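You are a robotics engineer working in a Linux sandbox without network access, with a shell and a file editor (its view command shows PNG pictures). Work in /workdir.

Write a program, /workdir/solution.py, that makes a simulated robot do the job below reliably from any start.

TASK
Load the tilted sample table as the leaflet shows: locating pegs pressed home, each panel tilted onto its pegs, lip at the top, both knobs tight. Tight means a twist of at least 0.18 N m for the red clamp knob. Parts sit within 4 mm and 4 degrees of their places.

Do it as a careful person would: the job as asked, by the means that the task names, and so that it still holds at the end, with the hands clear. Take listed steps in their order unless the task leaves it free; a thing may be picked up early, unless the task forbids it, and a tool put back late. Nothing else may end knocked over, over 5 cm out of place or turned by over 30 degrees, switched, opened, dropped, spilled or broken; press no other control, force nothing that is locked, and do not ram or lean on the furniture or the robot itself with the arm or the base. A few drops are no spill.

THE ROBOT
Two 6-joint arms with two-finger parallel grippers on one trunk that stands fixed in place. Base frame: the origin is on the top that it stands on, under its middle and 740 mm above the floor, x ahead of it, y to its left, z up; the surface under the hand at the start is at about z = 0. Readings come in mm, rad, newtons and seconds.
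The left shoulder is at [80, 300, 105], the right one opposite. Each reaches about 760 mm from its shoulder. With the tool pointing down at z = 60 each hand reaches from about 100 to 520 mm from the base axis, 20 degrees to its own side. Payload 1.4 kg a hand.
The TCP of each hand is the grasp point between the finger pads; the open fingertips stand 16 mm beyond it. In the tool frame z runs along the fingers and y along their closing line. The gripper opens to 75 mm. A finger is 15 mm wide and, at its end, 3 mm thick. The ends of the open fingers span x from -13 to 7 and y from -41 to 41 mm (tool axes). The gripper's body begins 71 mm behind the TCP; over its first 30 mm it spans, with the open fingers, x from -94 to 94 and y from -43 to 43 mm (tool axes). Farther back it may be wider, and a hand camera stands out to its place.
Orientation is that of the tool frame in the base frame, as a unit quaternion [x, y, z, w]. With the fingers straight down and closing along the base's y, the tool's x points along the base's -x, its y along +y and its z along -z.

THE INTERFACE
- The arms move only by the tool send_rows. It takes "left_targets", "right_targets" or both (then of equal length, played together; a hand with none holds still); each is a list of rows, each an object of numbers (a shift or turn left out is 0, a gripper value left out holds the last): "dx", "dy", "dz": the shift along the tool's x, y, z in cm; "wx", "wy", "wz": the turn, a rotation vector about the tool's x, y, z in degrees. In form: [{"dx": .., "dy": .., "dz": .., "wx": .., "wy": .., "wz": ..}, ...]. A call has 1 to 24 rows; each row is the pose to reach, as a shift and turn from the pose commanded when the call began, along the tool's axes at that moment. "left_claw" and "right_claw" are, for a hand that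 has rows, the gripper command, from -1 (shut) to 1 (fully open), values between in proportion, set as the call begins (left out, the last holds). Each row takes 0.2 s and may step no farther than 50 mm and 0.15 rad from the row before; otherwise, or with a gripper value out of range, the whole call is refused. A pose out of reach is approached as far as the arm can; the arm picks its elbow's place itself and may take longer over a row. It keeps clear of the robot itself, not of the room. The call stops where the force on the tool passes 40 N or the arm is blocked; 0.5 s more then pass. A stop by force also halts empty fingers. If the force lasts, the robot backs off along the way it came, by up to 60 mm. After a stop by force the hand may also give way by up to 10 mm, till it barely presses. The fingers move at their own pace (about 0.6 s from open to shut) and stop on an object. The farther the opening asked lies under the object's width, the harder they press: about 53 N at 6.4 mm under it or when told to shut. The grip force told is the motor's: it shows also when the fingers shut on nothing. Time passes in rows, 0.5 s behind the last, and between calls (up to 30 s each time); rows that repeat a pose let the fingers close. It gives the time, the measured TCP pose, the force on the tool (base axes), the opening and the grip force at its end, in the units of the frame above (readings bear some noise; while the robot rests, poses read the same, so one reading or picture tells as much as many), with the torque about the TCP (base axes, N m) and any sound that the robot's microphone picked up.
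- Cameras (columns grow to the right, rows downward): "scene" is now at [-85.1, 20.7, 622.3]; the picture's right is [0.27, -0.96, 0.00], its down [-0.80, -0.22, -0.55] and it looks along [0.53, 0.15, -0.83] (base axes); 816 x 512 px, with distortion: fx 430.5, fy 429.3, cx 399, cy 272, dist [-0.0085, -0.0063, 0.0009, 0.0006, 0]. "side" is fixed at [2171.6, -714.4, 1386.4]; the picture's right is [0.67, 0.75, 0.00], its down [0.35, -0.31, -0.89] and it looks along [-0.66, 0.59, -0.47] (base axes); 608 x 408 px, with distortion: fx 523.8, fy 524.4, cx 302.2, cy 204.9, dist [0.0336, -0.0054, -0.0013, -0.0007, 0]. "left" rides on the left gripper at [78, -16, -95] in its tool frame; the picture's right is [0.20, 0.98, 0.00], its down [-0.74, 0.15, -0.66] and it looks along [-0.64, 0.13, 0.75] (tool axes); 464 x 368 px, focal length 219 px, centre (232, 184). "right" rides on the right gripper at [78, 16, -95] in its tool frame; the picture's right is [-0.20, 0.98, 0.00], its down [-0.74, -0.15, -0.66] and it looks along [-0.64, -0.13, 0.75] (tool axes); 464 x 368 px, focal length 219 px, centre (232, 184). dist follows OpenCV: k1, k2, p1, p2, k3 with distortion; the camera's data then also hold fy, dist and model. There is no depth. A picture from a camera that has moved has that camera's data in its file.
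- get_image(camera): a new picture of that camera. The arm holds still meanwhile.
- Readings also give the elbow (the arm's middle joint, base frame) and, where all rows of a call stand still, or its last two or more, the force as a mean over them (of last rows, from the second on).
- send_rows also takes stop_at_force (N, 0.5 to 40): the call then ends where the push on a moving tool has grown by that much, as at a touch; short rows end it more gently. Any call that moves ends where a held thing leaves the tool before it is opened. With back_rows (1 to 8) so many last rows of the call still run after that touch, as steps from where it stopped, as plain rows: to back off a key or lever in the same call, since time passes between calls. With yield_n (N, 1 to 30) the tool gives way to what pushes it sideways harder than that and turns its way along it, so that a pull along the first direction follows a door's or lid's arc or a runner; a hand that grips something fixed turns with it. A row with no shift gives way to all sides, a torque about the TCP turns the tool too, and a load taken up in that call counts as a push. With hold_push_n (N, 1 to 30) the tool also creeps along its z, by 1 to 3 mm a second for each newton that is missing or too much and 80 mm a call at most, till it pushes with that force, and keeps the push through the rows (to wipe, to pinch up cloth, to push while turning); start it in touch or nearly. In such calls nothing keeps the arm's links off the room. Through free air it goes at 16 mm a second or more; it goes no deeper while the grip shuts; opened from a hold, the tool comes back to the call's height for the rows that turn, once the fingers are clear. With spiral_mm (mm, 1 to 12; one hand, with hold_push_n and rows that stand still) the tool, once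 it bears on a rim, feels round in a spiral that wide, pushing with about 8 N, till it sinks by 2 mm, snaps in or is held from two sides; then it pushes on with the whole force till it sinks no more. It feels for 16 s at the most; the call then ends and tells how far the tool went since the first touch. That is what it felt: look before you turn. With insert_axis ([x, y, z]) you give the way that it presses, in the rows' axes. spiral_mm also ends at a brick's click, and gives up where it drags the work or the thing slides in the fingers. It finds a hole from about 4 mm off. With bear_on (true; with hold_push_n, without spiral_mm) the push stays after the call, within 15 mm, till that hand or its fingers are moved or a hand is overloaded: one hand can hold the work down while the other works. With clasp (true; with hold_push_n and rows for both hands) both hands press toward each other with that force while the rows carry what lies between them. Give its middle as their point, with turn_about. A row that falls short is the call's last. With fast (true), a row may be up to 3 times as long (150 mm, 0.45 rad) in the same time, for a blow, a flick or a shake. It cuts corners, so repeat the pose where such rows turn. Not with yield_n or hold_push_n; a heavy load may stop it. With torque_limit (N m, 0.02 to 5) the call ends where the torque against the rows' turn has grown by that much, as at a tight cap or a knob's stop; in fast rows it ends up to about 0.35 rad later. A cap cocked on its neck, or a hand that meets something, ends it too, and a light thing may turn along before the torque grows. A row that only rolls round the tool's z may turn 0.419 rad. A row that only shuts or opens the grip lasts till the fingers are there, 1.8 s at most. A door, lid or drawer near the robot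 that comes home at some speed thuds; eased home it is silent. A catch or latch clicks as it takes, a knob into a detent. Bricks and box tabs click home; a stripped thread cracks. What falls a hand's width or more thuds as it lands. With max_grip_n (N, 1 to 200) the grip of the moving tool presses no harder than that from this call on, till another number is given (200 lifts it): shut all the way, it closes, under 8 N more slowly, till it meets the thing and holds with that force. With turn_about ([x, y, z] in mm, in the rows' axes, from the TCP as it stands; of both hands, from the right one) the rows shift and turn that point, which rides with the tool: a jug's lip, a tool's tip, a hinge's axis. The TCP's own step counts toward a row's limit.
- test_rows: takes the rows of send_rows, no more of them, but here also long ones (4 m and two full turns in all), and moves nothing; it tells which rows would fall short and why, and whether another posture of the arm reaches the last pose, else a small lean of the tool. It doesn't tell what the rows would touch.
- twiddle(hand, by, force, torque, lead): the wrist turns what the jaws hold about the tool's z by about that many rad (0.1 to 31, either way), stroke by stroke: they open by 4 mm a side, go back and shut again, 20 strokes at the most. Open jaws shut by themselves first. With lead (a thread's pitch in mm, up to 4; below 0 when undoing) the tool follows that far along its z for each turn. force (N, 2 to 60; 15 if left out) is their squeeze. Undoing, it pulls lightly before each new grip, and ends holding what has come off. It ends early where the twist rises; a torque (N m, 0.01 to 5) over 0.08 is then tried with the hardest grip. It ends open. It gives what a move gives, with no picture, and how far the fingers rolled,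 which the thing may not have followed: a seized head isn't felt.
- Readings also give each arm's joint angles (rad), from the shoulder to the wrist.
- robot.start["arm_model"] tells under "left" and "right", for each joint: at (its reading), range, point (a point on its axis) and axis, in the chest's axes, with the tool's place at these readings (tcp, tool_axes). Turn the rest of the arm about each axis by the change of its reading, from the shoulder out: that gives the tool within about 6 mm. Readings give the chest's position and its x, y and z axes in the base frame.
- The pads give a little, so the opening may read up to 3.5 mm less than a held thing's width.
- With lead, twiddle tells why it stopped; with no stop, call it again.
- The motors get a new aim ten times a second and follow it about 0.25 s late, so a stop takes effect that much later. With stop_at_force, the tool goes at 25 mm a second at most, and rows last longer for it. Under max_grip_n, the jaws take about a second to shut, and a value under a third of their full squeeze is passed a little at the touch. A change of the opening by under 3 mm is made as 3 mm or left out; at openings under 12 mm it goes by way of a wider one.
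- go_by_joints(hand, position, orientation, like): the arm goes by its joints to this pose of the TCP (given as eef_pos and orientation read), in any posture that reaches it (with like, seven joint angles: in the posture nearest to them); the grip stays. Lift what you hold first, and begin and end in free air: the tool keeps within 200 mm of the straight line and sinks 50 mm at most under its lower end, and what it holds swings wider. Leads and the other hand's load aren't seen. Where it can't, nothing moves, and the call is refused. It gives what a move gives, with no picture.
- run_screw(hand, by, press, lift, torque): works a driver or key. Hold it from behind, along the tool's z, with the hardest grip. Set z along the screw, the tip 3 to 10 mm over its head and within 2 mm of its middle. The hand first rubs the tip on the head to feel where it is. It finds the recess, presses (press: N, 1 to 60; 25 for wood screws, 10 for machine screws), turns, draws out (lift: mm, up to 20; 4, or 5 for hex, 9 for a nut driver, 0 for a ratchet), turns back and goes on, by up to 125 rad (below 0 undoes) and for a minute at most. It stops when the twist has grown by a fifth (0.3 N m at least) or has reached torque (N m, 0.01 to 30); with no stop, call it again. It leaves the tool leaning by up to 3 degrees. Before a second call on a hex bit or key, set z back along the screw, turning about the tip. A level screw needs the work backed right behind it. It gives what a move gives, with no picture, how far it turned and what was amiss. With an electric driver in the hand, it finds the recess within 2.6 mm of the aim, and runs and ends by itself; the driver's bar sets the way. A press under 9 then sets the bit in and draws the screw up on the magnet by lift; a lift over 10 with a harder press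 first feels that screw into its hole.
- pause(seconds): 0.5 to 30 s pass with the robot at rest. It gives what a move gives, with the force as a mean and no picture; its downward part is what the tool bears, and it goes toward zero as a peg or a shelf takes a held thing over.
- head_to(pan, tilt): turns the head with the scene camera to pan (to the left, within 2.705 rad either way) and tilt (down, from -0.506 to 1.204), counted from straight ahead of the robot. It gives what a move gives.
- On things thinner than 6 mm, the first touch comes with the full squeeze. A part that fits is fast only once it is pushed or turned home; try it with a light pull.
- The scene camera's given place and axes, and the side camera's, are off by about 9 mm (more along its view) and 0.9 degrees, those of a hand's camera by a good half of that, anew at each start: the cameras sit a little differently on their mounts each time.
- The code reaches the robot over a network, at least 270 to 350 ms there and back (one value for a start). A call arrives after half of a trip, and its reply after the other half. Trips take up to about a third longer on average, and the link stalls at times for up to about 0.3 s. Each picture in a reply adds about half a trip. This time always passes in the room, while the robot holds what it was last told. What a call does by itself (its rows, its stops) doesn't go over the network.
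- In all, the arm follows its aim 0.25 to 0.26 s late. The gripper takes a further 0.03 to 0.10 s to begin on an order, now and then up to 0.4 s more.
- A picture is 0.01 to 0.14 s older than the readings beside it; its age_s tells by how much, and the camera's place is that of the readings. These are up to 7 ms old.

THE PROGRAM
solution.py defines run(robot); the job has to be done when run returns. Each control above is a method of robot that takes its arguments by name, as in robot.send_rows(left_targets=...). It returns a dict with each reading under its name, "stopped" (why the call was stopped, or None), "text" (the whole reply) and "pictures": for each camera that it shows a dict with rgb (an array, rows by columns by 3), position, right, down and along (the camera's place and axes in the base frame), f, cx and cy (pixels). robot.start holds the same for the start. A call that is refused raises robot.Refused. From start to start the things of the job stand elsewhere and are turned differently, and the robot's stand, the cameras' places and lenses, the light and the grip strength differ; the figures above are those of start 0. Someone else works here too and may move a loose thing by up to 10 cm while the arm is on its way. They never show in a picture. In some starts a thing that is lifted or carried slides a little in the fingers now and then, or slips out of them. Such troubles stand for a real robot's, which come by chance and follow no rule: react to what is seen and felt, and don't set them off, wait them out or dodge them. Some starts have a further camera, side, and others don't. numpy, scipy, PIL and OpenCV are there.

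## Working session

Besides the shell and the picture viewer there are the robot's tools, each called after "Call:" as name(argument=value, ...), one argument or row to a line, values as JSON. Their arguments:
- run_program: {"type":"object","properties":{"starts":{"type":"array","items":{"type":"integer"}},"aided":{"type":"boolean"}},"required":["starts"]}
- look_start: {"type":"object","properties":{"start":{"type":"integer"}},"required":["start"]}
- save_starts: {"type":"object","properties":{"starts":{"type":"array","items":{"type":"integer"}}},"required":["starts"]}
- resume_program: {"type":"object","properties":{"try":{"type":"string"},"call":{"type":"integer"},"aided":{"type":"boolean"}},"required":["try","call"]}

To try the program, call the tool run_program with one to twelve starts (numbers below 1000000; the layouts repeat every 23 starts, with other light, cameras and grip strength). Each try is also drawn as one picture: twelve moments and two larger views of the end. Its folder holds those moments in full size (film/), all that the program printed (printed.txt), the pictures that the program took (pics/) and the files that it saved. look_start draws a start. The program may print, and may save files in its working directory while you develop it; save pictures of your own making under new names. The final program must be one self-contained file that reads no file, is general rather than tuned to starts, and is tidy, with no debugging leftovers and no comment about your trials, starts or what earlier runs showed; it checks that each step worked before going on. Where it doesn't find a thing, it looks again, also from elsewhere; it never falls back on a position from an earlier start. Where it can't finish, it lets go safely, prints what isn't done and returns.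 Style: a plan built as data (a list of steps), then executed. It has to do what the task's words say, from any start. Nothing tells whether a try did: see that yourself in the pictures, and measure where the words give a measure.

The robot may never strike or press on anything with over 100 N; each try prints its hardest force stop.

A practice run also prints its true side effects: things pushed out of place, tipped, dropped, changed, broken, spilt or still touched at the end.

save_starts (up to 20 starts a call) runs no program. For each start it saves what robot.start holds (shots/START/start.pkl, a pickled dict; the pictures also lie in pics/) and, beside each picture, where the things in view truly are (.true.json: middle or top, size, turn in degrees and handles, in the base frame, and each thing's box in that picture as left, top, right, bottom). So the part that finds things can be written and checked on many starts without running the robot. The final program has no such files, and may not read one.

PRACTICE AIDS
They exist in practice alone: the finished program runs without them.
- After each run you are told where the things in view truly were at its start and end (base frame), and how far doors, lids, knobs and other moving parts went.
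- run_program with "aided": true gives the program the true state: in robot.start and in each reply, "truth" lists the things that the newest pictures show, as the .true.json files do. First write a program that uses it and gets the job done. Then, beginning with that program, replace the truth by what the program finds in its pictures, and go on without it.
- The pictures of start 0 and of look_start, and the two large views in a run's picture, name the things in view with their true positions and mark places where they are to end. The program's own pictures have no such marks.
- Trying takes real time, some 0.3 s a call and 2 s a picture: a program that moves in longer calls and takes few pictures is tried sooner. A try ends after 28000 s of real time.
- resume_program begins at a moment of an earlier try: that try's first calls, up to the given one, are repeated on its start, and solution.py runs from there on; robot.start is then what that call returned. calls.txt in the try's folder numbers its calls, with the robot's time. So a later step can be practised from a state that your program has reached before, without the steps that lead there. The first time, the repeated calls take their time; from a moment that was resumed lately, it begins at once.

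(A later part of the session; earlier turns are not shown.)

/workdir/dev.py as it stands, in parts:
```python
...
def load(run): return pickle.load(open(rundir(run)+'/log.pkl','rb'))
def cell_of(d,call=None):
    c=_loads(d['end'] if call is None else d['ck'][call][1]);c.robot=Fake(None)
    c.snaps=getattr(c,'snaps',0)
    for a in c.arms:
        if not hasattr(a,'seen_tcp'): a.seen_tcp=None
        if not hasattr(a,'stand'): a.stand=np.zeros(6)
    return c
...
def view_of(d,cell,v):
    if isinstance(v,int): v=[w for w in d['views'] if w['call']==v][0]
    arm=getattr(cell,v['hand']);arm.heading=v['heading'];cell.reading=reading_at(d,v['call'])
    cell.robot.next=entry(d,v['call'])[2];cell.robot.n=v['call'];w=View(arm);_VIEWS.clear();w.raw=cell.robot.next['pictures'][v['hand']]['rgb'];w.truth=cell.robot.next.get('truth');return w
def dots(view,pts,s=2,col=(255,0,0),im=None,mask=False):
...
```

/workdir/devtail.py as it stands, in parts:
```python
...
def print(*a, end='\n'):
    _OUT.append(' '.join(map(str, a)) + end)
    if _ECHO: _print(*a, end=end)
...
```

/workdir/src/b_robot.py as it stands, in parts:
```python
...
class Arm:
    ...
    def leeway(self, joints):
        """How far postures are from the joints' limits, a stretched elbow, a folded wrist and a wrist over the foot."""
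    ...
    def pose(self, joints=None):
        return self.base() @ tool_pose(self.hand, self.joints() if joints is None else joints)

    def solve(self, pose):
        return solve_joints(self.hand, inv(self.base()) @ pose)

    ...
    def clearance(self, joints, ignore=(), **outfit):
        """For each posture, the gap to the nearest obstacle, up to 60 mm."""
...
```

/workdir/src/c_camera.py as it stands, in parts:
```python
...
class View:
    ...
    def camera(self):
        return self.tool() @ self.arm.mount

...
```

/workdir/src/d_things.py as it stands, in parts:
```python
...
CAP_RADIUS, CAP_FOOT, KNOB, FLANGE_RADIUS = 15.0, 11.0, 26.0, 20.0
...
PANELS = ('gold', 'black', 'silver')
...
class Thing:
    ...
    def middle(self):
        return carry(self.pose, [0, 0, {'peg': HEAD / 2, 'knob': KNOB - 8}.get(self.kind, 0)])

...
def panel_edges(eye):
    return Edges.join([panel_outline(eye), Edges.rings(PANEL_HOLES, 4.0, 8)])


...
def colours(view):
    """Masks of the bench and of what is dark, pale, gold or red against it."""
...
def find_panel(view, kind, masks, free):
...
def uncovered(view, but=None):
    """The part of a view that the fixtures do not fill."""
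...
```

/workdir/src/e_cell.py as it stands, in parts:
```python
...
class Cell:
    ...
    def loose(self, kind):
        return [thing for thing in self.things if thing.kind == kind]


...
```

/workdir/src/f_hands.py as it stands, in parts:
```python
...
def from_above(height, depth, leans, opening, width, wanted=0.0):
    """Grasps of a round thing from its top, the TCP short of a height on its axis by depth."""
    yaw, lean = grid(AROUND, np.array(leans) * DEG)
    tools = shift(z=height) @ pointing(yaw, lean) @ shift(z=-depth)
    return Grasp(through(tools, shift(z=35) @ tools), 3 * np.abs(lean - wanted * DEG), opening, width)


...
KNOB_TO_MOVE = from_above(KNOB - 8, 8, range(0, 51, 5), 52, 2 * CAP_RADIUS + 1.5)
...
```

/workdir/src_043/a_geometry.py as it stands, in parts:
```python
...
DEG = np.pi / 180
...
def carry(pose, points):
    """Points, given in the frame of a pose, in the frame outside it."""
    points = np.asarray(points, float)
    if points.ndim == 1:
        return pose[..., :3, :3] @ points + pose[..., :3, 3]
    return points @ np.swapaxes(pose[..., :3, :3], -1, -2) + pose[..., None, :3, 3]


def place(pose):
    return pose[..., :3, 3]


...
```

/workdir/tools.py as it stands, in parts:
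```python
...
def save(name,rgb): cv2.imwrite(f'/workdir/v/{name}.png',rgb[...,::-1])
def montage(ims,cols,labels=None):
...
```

```bash
cd /workdir && export OMP_NUM_THREADS=1 && cat > t37.py <<'E'
from dev import *
for f in sorted(glob.glob('runs/04[13]_*')):
    run=f[6:8]+'_'+f.split('start')[1];d=load(run);last=None
    for k,(t,_) in sorted(d['ck'].items()):
        c=cell_of(d,k);P={t.kind:t.middle().round() for t in c.things if t.kind in PANELS+('block',)}
        if last: 
            for n in P:
                if n in last and norm(P[n]-last[n])>25: print(run,k,t[:14],n,last[n],P[n])
        last=P
d=load('43_31');c=cell_of(d,281);ims=[];lab=[]
for v in d['views']:
    if 100<=v['call']<=300:
        w=view_of(d,c,v)
        for kind in ('black',):
          for t in find_panel(w,kind,colours(w),uncovered(w)):
            if t.middle()[0]<100: ims.append(dots(w,carry(t.pose,panel_edges(place(inv(t.pose)@w.camera())).points),2));lab.append(v['call'])
save('a',montage(ims[:2],2,lab))
E
python3 t37.py
```

```text
41_14 65 press peg 6 ho gold [381. 451.  30.] [393. 477.  30.]
41_22 118 press peg 5 ho block [ 451. -297.   23.] [ 242. -341.   20.]
41_4 210 press peg 6 ho silver [238. 415.  45.] [225. 391.  26.]
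41_4 210 press peg 6 ho black [ 574. -161.   40.] [ 567. -130.   11.]
41_8 165 press peg 5 ho black [ 604. -158.   29.] [ 616. -199.   19.]
43_18 228 tilt the gold  silver [223. 439.  31.] [250. 449.  25.]
43_18 228 tilt the gold  black [ 574. -205.   31.] [ 583. -151.   21.]
43_21 408 tighten the le block [ 332. -161.   20.] [ 333. -109.   15.]
43_35 293 tilt the gold  silver [264. 341.  37.] [250. 403.  18.]Traceback (most recent call last):
  File "/workdir/t37.py", line 17, in <module>
    save('a',montage(ims[:2],2,lab))
             ~~~~~~~^^^^^^^^^^^^^^^
  File "/workdir/tools.py", line 6, in montage
    h=max(i.shape[0] for i in ims);w=max(i.shape[1] for i in ims)
ValueError: max() iterable argument is empty
```

View /workdir/v/a.png

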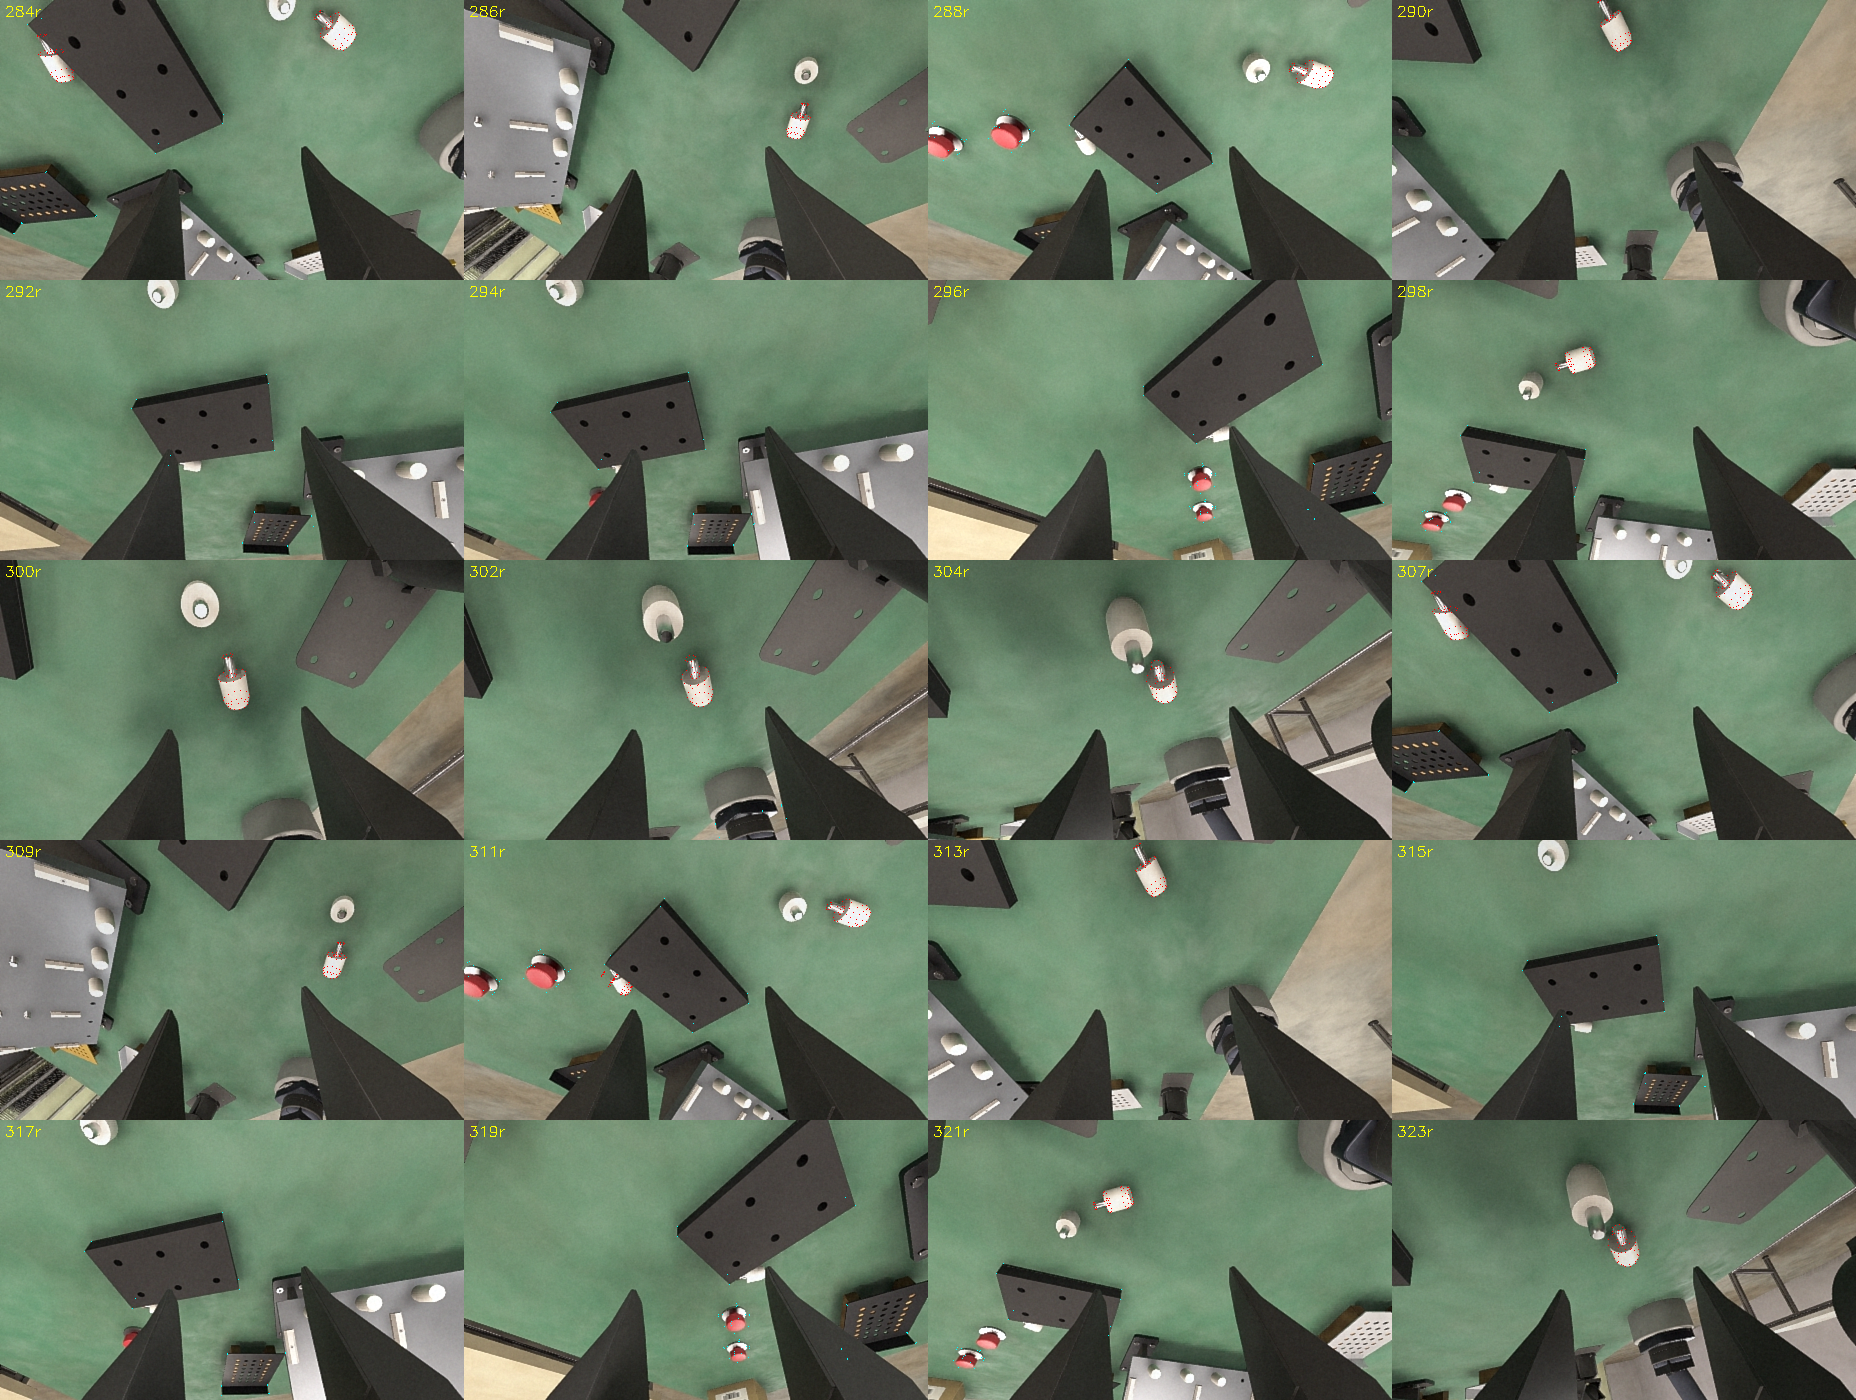

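```bash
cd /workdir && export OMP_NUM_THREADS=1 && cat > t38.py <<'E'
from dev import *
L=pickle.load(open('layouts.pkl','rb'))
for k in (L if isinstance(L,dict) else range(len(L))):
    ts=L[k];ts=ts if isinstance(ts,list) else list(ts.values())
    kn=[t['centre'][:2] for t in ts if 'knob' in t['name']];ca=[(t['centre'][:2],t['yaw']) for t in ts if 'carton' in t['name']]
    pg=[t['centre'][:2] for t in ts if 'peg' in t['name'] and 'block' not in t['name']]
    print(k,[(int(x),int(y),int(np.hypot(x-60,y+300))) for x,y in kn],ca,'peg max',int(max(np.hypot(x-60,y+300) for x,y in pg)))
d=load('43_35');c=cell_of(d);t=c.loose('knob')[0];a=c.right;print(t.middle(),c.right.stand)
for g in (KNOB_TO_MOVE,from_above(KNOB-5,11,range(30,61,3),52,31)):
    ways=t.pose@g.ways;j=a.solve(ways);lee=a.leeway(j).min(-1);ok=lee>-.3
    gaps=a.clearance(j[ok].reshape(-1,6),[t],snug=8,opening=g.opening).reshape(ok.sum(),-1).min(-1)
    print([(round(float(x),2),round(float(y),1),int(round(z/3/DEG))) for x,y,z in sorted(zip(lee[ok],gaps,g.cost[ok]),key=lambda p:-p[0])[:16]])
E
python3 t38.py
```

```text
Traceback (most recent call last):
  File "/workdir/t38.py", line 5, in <module>
    kn=[t['centre'][:2] for t in ts if 'knob' in t['name']];ca=[(t['centre'][:2],t['yaw']) for t in ts if 'carton' in t['name']]
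                                                 ~^^^^^^^^
TypeError: tuple indices must be integers or slices, not str
```

```bash
cd /workdir && wc -l src/*.py && cat src/a_geometry.py src/b_robot.py
```

```text
  120 src/a_geometry.py
  343 src/b_robot.py
  210 src/c_camera.py
  132 src/d_table.py
  309 src/d_things.py
  204 src/e_cell.py
  315 src/f_hands.py
  339 src/g_jobs.py
   70 src/h_plan.py
 2042 total
"""Load the tilted sample table: six locating pegs, three panels, two clamp knobs.

Lengths are in mm and angles in rad. A pose is a 4 x 4 matrix in the base frame.
The job is the list PLAN at the end of the file; run() works through it.
"""
import itertools
from dataclasses import dataclass, replace

import cv2
import numpy as np
from numpy.linalg import inv, norm
from scipy.optimize import least_squares
from scipy.sparse.csgraph import dijkstra
from scipy.spatial.transform import Rotation

X, Y, Z = 0, 1, 2
DEG = np.pi / 180


class Setback(Exception):
    """A step did not work out; it may be tried again."""


# ---------------------------------------------------------------- geometry

def shift(x=0.0, y=0.0, z=0.0):
    x, y, z = np.broadcast_arrays(x, y, z)
    pose = np.tile(np.eye(4), x.shape + (1, 1))
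    pose[..., :3, 3] = np.stack([x, y, z], -1)
    return pose


def turn(axis, angle):
    pose = np.tile(np.eye(4), np.shape(angle) + (1, 1))
    i, j = (axis + 1) % 3, (axis + 2) % 3
    pose[..., i, i] = pose[..., j, j] = np.cos(angle)
    pose[..., j, i] = np.sin(angle)
    pose[..., i, j] = -np.sin(angle)
    return pose


def frame(rotation, position):
    pose = shift(*position)
    pose[:3, :3] = rotation
    return pose


def from_vector(vector):
    """The pose of a shift and a rotation vector."""
    return frame(cv2.Rodrigues(np.array(vector[3:], float))[0], vector[:3])


def to_vector(pose):
    return np.r_[pose[:3, 3], Rotation.from_matrix(pose[:3, :3]).as_rotvec()]


def carry(pose, points):
    """Points, given in the frame of a pose, in the frame outside it."""
    points = np.asarray(points, float)
    if points.ndim == 1:
        return pose[..., :3, :3] @ points + pose[..., :3, 3]
    return points @ np.swapaxes(pose[..., :3, :3], -1, -2) + pose[..., None, :3, 3]


def place(pose):
    return pose[..., :3, 3]


def unit(vector):
    return vector / (norm(vector, axis=-1, keepdims=True) + 1e-12)


def between(start, end, share):
    """The pose that lies a share of the straight way from start to end."""
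    return start @ from_vector(to_vector(inv(start) @ end) * share)


def pointing(yaw, pitch, roll=0.0):
    """A tool whose fingers lean from straight down by pitch, toward the bearing yaw."""
    return turn(Z, yaw) @ turn(Y, np.pi - pitch) @ turn(Z, roll)


def grid(*ranges):
    """All combinations of the values, as one flat array for each range."""
    return [values.ravel() for values in np.meshgrid(*ranges, indexing='ij')]


def circle(radius, z=0.0, count=24):
    angle = np.arange(count) * 2 * np.pi / count
    return np.c_[radius * np.cos(angle), radius * np.sin(angle), np.full(count, float(z))]


def corners(low, high):
    return np.array(list(itertools.product(*zip(low, high))), float)


def box(pose, low, high):
    """An obstacle: the way into its own frame and its half sizes."""
    low, high = np.array(low, float), np.array(high, float)
    return inv(pose @ shift(*(low + high) / 2)), (high - low) / 2


def box_distance(obstacle, points):
    inward, half = obstacle
    beyond = np.abs(points @ inward[:3, :3].T + inward[:3, 3]) - half
    return norm(np.maximum(beyond, 0), axis=-1) + np.minimum(beyond.max(-1), 0)


def balls(start, end, radius, count):
    return np.c_[np.linspace(start, end, count), np.full(count, radius)]


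def ball_gap(several, single):
    """For each of several sets of balls, the gap to one other set, up to 60 mm."""
    (centres, radii), (theirs, sizes) = several, single
    near = np.all((theirs > centres.min((0, 1)) - 165) & (theirs < centres.max((0, 1)) + 165), -1)
    squares = (centres ** 2).sum(-1)[..., None] + (theirs[near] ** 2).sum(-1) - 2 * centres @ theirs[near].T
    return (np.sqrt(np.abs(squares)) - radii[:, None] - sizes[near]).min((1, 2), initial=60)


# ---------------------------------------------------------------- the arms

SIDE = {'left': -1, 'right': 1}
LOWEST = np.array([-2.583, -1.535, 0.035, -1.535, 0.035, -2.059])
HIGHEST = np.array([3.019, 2.059, 3.054, 1.535, 3.106, 2.059])
SHOULDER = np.array([20.0, 0, 105])
UPPER_ARM = 264.0
FOREARM = np.array([-60.0, 0, 245])
WRIST = 74.0
TOOL = np.array([44.0, 0, 166.3])
FINGERTIP = 16.0
FULL_OPENING = 75.0
STICTION = np.array([4.5, 9, 10, 7.5, 8.5, 7]) / 1000    # how far each joint trails its command
STIFFNESS = np.array([80, 80, 80, 10, 10, 10])          # in N m per rad
# What a joint's reading lacks, in mrad: a fixed part, a part per N m of load, and its play.
USUAL_ERRORS = np.array([[0, 7, -6, 20, 3, 0], [0, 0.55, 0.9, 2.5, 10.5, 0], [-2.6, -0.25, 0.15, -0.2, -0.65, -0.6]]) / 1000
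ERROR_DOUBT = np.array([[12, 7, 10, 42, 32, 45], [0.1, 0.4, 0.9, 2.5, 2.5, 0.1], [0.5, 0.3, 0.3, 0.3, 0.5, 0.4]]) / 1000
# How the arm's foot stands off its nominal place, as a shift and a rotation vector.
USUAL_STAND = np.array([5, -1, -3.5, 0, -0.018, 0])
STAND_DOUBT = np.array([12, 3.5, 2.5, 0.005, 0.006, 1e-4])
JOINT_COST = np.array([1.0, 1.0, 0.8, 0.5, 0.4, 0.3])
ROW_SHIFT, ROW_TURN, ROWS = 36.0, 0.115, 24
ROW_KEYS = ('dx', 'dy', 'dz', 'wx', 'wy', 'wz')
ROOM = 20.0    # clearance on the way from one place to another


def foot(hand):
    return np.array([60.0, -300.0 * SIDE[hand], 0])


def links(hand, joints):
    """The frames of upper arm, forearm, wrist and tool."""
    side, q = SIDE[hand], np.moveaxis(joints, -1, 0)
    upper = shift(*foot(hand)) @ turn(Z, side * q[0]) @ shift(*SHOULDER) @ turn(Y, q[1])
    fore = upper @ shift(z=UPPER_ARM) @ turn(Y, q[2])
    wrist = fore @ shift(*FOREARM) @ turn(Y, q[3])
    tool = (wrist @ shift(z=WRIST) @ turn(X, side * (q[4] - np.pi / 2))
            @ turn(Z, side * q[5]) @ shift(*TOOL))
    return upper, fore, wrist, tool


def tool_pose(hand, joints):
    return links(hand, joints)[3]


def solve_joints(hand, pose):
    """The joint angles for a tool pose, elbow up; NaN where it lies too far."""
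    side = SIDE[hand]
    x, y, z = np.moveaxis(carry(pose, -TOOL) - foot(hand), -1, 0)
    bearing = np.arctan2(y, x)
    local = turn(Z, -bearing) @ pose
    pitch = np.arctan2(local[..., 0, 2], local[..., 2, 2]) % (2 * np.pi)
    out = np.hypot(x, y) - SHOULDER[X] - WRIST * np.sin(pitch)
    up = z - SHOULDER[Z] - WRIST * np.cos(pitch)
    fore = norm(FOREARM)
    cosine = (out ** 2 + up ** 2 - UPPER_ARM ** 2 - fore ** 2) / (2 * UPPER_ARM * fore)
    bend = np.arccos(np.where(np.abs(cosine) <= 1, cosine, np.nan))
    lift = np.arctan2(out, up) - np.arctan2(fore * np.sin(bend), UPPER_ARM + fore * np.cos(bend))
    elbow = bend + np.arctan2(-FOREARM[X], FOREARM[Z])
    return np.stack([side * bearing, lift, elbow, pitch - lift - elbow,
                     np.pi / 2 - side * np.arcsin(np.clip(local[..., 1, 2], -1, 1)),
                     side * np.arctan2(local[..., 1, 0], local[..., 1, 1])], -1)


def weight_torque(hand, joints):
    """Roughly what the arm's own weight asks of each joint, in N m."""
    upper, fore, wrist, tool = links(hand, joints)
    masses = [(1.5, carry(upper, [0, 0, UPPER_ARM / 2])), (1.0, carry(fore, FOREARM / 2)),
              (0.9, carry(wrist, [-25, 0, WRIST])), (0.8, carry(tool, [-40, 0, -85]))]
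    hinges = [(place(link), link[..., :3, Y]) for link in (upper, fore, wrist)]
    hinges.append((carry(wrist, [0, 0, WRIST]), SIDE[hand] * wrist[..., :3, X]))
    torque = np.zeros(np.shape(joints))
    for k, (point, axis) in enumerate(hinges):
        for mass, centre in masses[k:]:
            lever = centre - point
            torque[..., k + 1] += mass * 9.81e-3 * (lever[..., X] * axis[..., Y] - lever[..., Y] * axis[..., X])
    return torque


def row_lengths(poses):
    """The steps from each pose to the next, counted in rows."""
    turns = Rotation.from_matrix((inv(poses[:-1]) @ poses[1:])[:, :3, :3]).magnitude()
    return np.maximum(norm(np.diff(place(poses), axis=0), axis=-1) / ROW_SHIFT, turns / ROW_TURN)


def finger_balls(opening):
    """Balls (x, y, z, radius) that fill the fingers, in the tool frame."""
    parts = []
    for side, (back, count) in itertools.product((-1, 1), ((1.5, 3), (8, 3), (16, 4), (26, 4), (38, 5), (52, 5))):
        radius = 1.5 + 0.17 * back
        y, z = side * (opening / 2 + radius), FINGERTIP - back
        parts.append(balls([6 - radius, y, z], [-6 - back + 1.4 * radius, y, z], radius, count))
    return np.vstack(parts)


def body_balls(hand):
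    """Balls that fill the gripper's body and its camera."""
    parts = [balls([-74, side * 24, -80], [-13, side * 24, -80], 21, 3) for side in (-1, 1)]
    parts += [balls([-86, side * 38, -57], [-2, side * 38, -57], 9, 5) for side in (-1, 1)]
    parts.append(balls([-44, 0, -120], [-44, 0, -165], 35, 2))
    parts.append(balls([20, 8 * SIDE[hand], -112], [55, 12 * SIDE[hand], -110], 13, 2))
    return np.vstack(parts + [[86, 16 * SIDE[hand], -105, 22]])


LINK_BALLS = (balls([0, 0, 0], [0, 0, UPPER_ARM], 52, 5),
              balls([-60, 0, 0], [-60, 0, 220], 42, 5),
              np.array([[0, 0, 0, 42], [-55, 0, WRIST, 44], [0, 0, WRIST, 40]], float))


class Arm:
    """One arm: where it truly is, what it would touch, and how to move it."""

    def __init__(self, cell, hand):
        self.cell, self.hand = cell, hand
        self.aim = self.read_joints()     # the joint command that stands
        self.heading = np.zeros(6)        # the way each joint went last
        self.errors = USUAL_ERRORS
        self.stand = USUAL_STAND
        self.told_mount = inv(self.read_pose()) @ camera_pose(cell.reading['pictures'][hand])
        self.mount = self.told_mount
        self.sightings = []               # of the table
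        self.seen_tcp = None              # where its camera sees the TCP
        self.held = None                  # a thing, with its pose in the tool frame
        self.mishaps = []                 # the tool poses of grasps that did not work out

    def read(self, name):
        return self.cell.reading[f'{self.hand}_{name}']

    def read_pose(self):
        return frame(Rotation.from_quat(self.read('orientation')).as_matrix(), self.read('eef_pos'))

    def read_joints(self):
        return np.delete(self.read('joint angles'), 2)

    def width(self):
        return float(self.read('gripper_width'))

    def leeway(self, joints):
        """How far postures are from the joints' limits, a stretched elbow, a folded wrist and a wrist over the foot."""
        told = joints - self.errors[0]
        low = np.maximum(LOWEST, [-2.2, -1.2, 0.55, -9, 0.35, -9])
        high = np.minimum(HIGHEST, [2.2, 9, 2.85, 9, 2.8, 9])
        pitches = np.cumsum(told[..., 1:4], -1) + [0, np.arctan2(FOREARM[X], FOREARM[Z]), 0]
        out = SHOULDER[X] + np.sin(pitches) @ [UPPER_ARM, norm(FOREARM), WRIST]
        return np.nan_to_num(np.minimum(np.minimum(told - low, high - told).min(-1), (out - 60) / 200), nan=-1.0)

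    def slack(self):
        return np.clip(self.aim - self.read_joints(), -STICTION, STICTION)

    def misreading(self, joints, heading):
        offset, give, play = self.errors
        return offset + give * weight_torque(self.hand, joints) + play * heading

    def joints(self):
        return self.read_joints() + self.misreading(self.read_joints(), self.heading)

    def base(self):
        return shift(*foot(self.hand)) @ from_vector(self.stand) @ shift(*-foot(self.hand))

    def pose(self, joints=None):
        return self.base() @ tool_pose(self.hand, self.joints() if joints is None else joints)

    def solve(self, pose):
        return solve_joints(self.hand, inv(self.base()) @ pose)

    def shape(self, joints, opening=None, snug=0.0, bare=False):
        """The centres and radii of the balls that fill the arm, from the shoulder out.

        Fingers and load, whose places are known best, count as thinner by snug.
        """
        tip = [finger_balls(self.width() if opening is None else opening)]
        tip += [self.held.balls()] if self.held and not bare else []
        groups = LINK_BALLS + (np.vstack([body_balls(self.hand), np.vstack(tip) - [0, 0, 0, snug]]),)
        centres = [carry(self.base() @ link, group[:, :3]) for link, group in zip(links(self.hand, joints), groups)]
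        return np.concatenate(centres, -2), np.concatenate([group[:, 3] for group in groups])

    def clearance(self, joints, ignore=(), **outfit):
        """For each posture, the gap to the nearest obstacle, up to 60 mm."""
        centres, radii = self.shape(np.atleast_2d(joints), **outfit)
        upper, outer = len(LINK_BALLS[0]), sum(map(len, LINK_BALLS[:2]))
        gap = np.minimum((centres[..., Z] - radii).min(-1), 60)
        middle, sweep = centres.mean(0), norm(np.ptp(centres, axis=0), axis=-1)
        for name, obstacle in self.cell.obstacles():
            if name not in ignore and name != self.hand:
                near = box_distance(obstacle, middle) < 60 + radii + sweep
                if near.any():
                    gap = np.minimum(gap, (box_distance(obstacle, centres[:, near]) - radii[near]).min(-1))
        own = np.concatenate([centres[:, :upper], np.tile(foot(self.hand) + [0, 0, 45], (len(centres), 1, 1))], 1)
        apart = norm(centres[:, outer:, None] - own[:, None], axis=-1) - radii[outer:, None] - 55
        gap = np.minimum(gap, apart.min((1, 2)))
        other = self.cell.other(self)
        if other not in ignore:
            gap = np.minimum(gap, ball_gap((centres, radii), other.shape(other.joints())))
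        return gap

    def route(self, goal, opening=None):
        """Postures that lead clear of everything from here to the goal."""
        ends = np.array([self.joints(), goal])
        end_gaps = self.clearance(ends, opening=opening)

        def is_free(a, b):
            way = np.linspace(a, b, 3 + int(norm((b - a) * JOINT_COST) / 0.025))
            near_ends = end_gaps - 1.5 + 40 * norm((way[:, None] - ends) * JOINT_COST, axis=-1)
            return np.all(self.clearance(way, opening=opening) >= np.minimum(near_ends.min(1), ROOM))

        if is_free(*ends):
            return [goal]
        raised = self.solve(np.array([move for pose in self.pose(ends) for far in (30, 70, 120)
                                      for move in (shift(z=far) @ pose, pose @ shift(z=-far))]))
        for spread in (0.15, 0.3, 0.6):
            share = self.cell.chance.uniform(size=(70, 1))
            drawn = (ends[0] + share * (ends[1] - ends[0]) + spread * np.array([0, -1, 0, 0, 0, 0])
                     + spread * self.cell.chance.normal(size=(70, 6)))
            nodes = np.vstack([raised, drawn])
            nodes = nodes[self.leeway(nodes) > 0.03]
            nodes = np.vstack([ends, nodes[self.clearance(nodes, opening=opening) > min(ROOM, end_gaps.min() + 10)]])
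            length = norm((nodes[:, None] - nodes) * JOINT_COST, axis=-1) + 0.1
            checked = set()
            for _ in range(150):
                before = dijkstra(length, indices=0, return_predecessors=True)[1]
                if before[1] < 0:
                    break
                chain = [1]
                while chain[0] != 0:
                    chain.insert(0, before[chain[0]])
                for edge in zip(chain, chain[1:]):
                    if edge not in checked and not is_free(*nodes[list(edge)]):
                        length[edge] = length[edge[::-1]] = 0
                        break
                    checked.add(edge)
                else:
                    return list(nodes[chain[1:]])
        raise Setback(f'no free way for the {self.hand} arm')

    def send(self, aims, opening=None, heading=None, learn=0.25, **options):
        """One call whose rows are the given joint commands, with more between where they lie far apart."""
        aims = np.clip(aims, LOWEST + 0.01, HIGHEST - 0.01)
        way = np.array([self.aim, *aims])
        if np.isnan(way).any():
            raise Setback(f'out of reach for the {self.hand} arm')
        parts = np.ceil(row_lengths(tool_pose(self.hand, way)) / (3.5 if options.get('fast') else 1.2) + 1e-9).astype(int)
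        way = np.vstack([np.linspace(a, b, count + 1)[1:] for a, b, count in zip(way, way[1:], parts)])
        steps = np.array([to_vector(pose) for pose in inv(tool_pose(self.hand, self.aim)) @ tool_pose(self.hand, way)])
        rows = [dict(zip(ROW_KEYS, step.tolist())) for step in steps / [10, 10, 10, DEG, DEG, DEG]]
        if opening is not None:
            options[f'{self.hand}_claw'] = float(np.clip(2 * opening / FULL_OPENING - 1, -1, 1))
        before = self.read_joints()
        reply = self.cell.call('send_rows', **{f'{self.hand}_targets': rows}, **options)
        if 'out of reach' in reply['text']:
            reply['stopped'] = reply['stopped'] or 'out of reach'
        after = self.read_joints()
        moved = np.abs(after - before) > 0.0015
        self.heading = np.where(moved, np.sign(after - before) if heading is None else heading, self.heading)
        lead = aims[-1] - after
        usual = np.where(moved, self.heading * STICTION, np.clip(lead, -STICTION, STICTION))
        self.aim = after if reply['stopped'] else aims[-1] + learn * np.clip(usual - lead, -0.012, 0.012)
        return reply

    def follow(self, postures, opening=None, pace=1.0, **options):
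        """Move through true postures, easing in and out and leading each joint by its stiction."""
        way = np.array([self.joints()] + list(postures))
        way = np.vstack([way[:1]] + [np.linspace(a, b, 13)[1:] for a, b in zip(way, way[1:])])
        effort = np.maximum(row_lengths(self.pose(way)), np.abs(np.diff(way, axis=0)).max(-1) / 0.2)
        along = np.r_[0, np.cumsum(effort / pace + 1e-9)]
        calls = int(along[-1] / (ROWS - 4)) + 1
        count = int(np.ceil(along[-1] / calls)) + 2
        speed = np.minimum(np.minimum(np.arange(1, count + 1), np.arange(count, 0, -1)) / 3, 1)
        last = way[0]
        for call in range(calls):
            aims, heading, slack = [], self.heading, self.slack()
            for at in (call + np.cumsum(speed) / speed.sum()) * along[-1] / calls:
                posture = np.array([np.interp(at, along, column) for column in way.T])
                slack = np.clip(slack + 12 * (posture - last), -STICTION, STICTION)
                heading = np.where(np.abs(slack) >= STICTION, np.sign(slack), heading)
                aims.append(posture - self.misreading(posture, heading) + slack)
                last = posture
            reply = self.send(aims, opening, heading, **options)
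            if reply['stopped']:
                break
        return reply

    def must(self, reply):
        if reply['stopped']:
            raise Setback(f"the {self.hand} arm was stopped: {reply['stopped']}")

    def go(self, goal, opening=None):
        """Move by a free route to a pose or posture."""
        goal = self.solve(goal) if np.ndim(goal) == 2 else goal
        if self.leeway(goal) < 0:
            raise Setback(f'out of reach for the {self.hand} arm')
        self.must(self.follow(self.route(goal, max(self.width(), opening or 0)), opening))
        if np.abs(self.aim - self.read_joints()).max() > 0.035:    # a stop may leave the robot's command off the one kept here
            self.aim = self.read_joints() + self.heading * STICTION
            self.must(self.follow([goal]))

    def line(self, goal, opening=None, pace=0.5, **options):
        """Move the tool straight to a pose."""
        start = self.pose()
        step = to_vector(inv(start) @ goal)
        count = 1 + int(norm(step[:3]) / 10 + norm(step[3:]) / 0.1)
        postures = self.solve(np.array([between(start, goal, k / count) for k in range(1, count + 1)]))
        if self.leeway(postures[-1]) < -0.03 or np.isnan(postures).any():
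            raise Setback(f'out of reach for the {self.hand} arm')
        return self.follow(postures, opening, pace, **options)

    def settle(self, goal, within=1.3, tries=3, depth=1.0, about=np.eye(4), lever=30):
        """Correct what the soft joints leave of the way to a pose in free air.

        A joint that has to turn back jumps a little, so as few as possible are moved.
        """
        weights, goal = np.array([1, 1, depth, lever, lever, lever]), goal @ about
        for _ in range(tries):
            back = inv(self.pose() @ about)
            miss = weights * to_vector(back @ goal)
            nudged = back @ self.pose(self.joints() + 1e-4 * np.eye(6)) @ about
            slopes = np.array([weights * to_vector(pose) for pose in nudged]).T / 1e-4
            choices = []
            for used in itertools.product((0, 1), repeat=6):
                part = slopes * used
                step = np.linalg.solve(part.T @ part + 400 * np.eye(6), part.T @ miss)
                jump = np.where(step * self.heading < 0, 0.003, 0.0012) * norm(part, axis=0)
                choices.append((norm(np.r_[miss - slopes @ step, jump]), step))
            left, step = min(choices, key=lambda choice: choice[0])
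            if norm(miss) < max(within, 1.15 * left):
                break
            heading = np.where(step != 0, np.sign(step), self.heading)
            step -= self.errors[2] * (heading - self.heading)
            lead = np.maximum(0.65 * STICTION, np.minimum(heading * (self.aim - self.read_joints()), 1.5 * STICTION))
            aim = np.where(step != 0, self.read_joints() + step + heading * lead, self.aim)
            self.must(self.send([(self.aim + aim) / 2, aim], heading=heading, learn=0))
        return norm(weights * to_vector(inv(self.pose() @ about) @ goal))

    def strain(self, forces, point):
        """The joint offsets at which the soft joints bear with forces on a point of the tool."""
        nudged = carry(self.pose(self.joints() + 1e-4 * np.eye(6)), point)
        return 10 * np.asarray(forces) @ (nudged - carry(self.pose(), point)).T / STIFFNESS

    def grip(self, opening, force=200):
        """Open or shut the fingers on the spot; gives their width."""
        self.send([self.aim] * 3, opening, learn=0, max_grip_n=force)
        return self.width()
```

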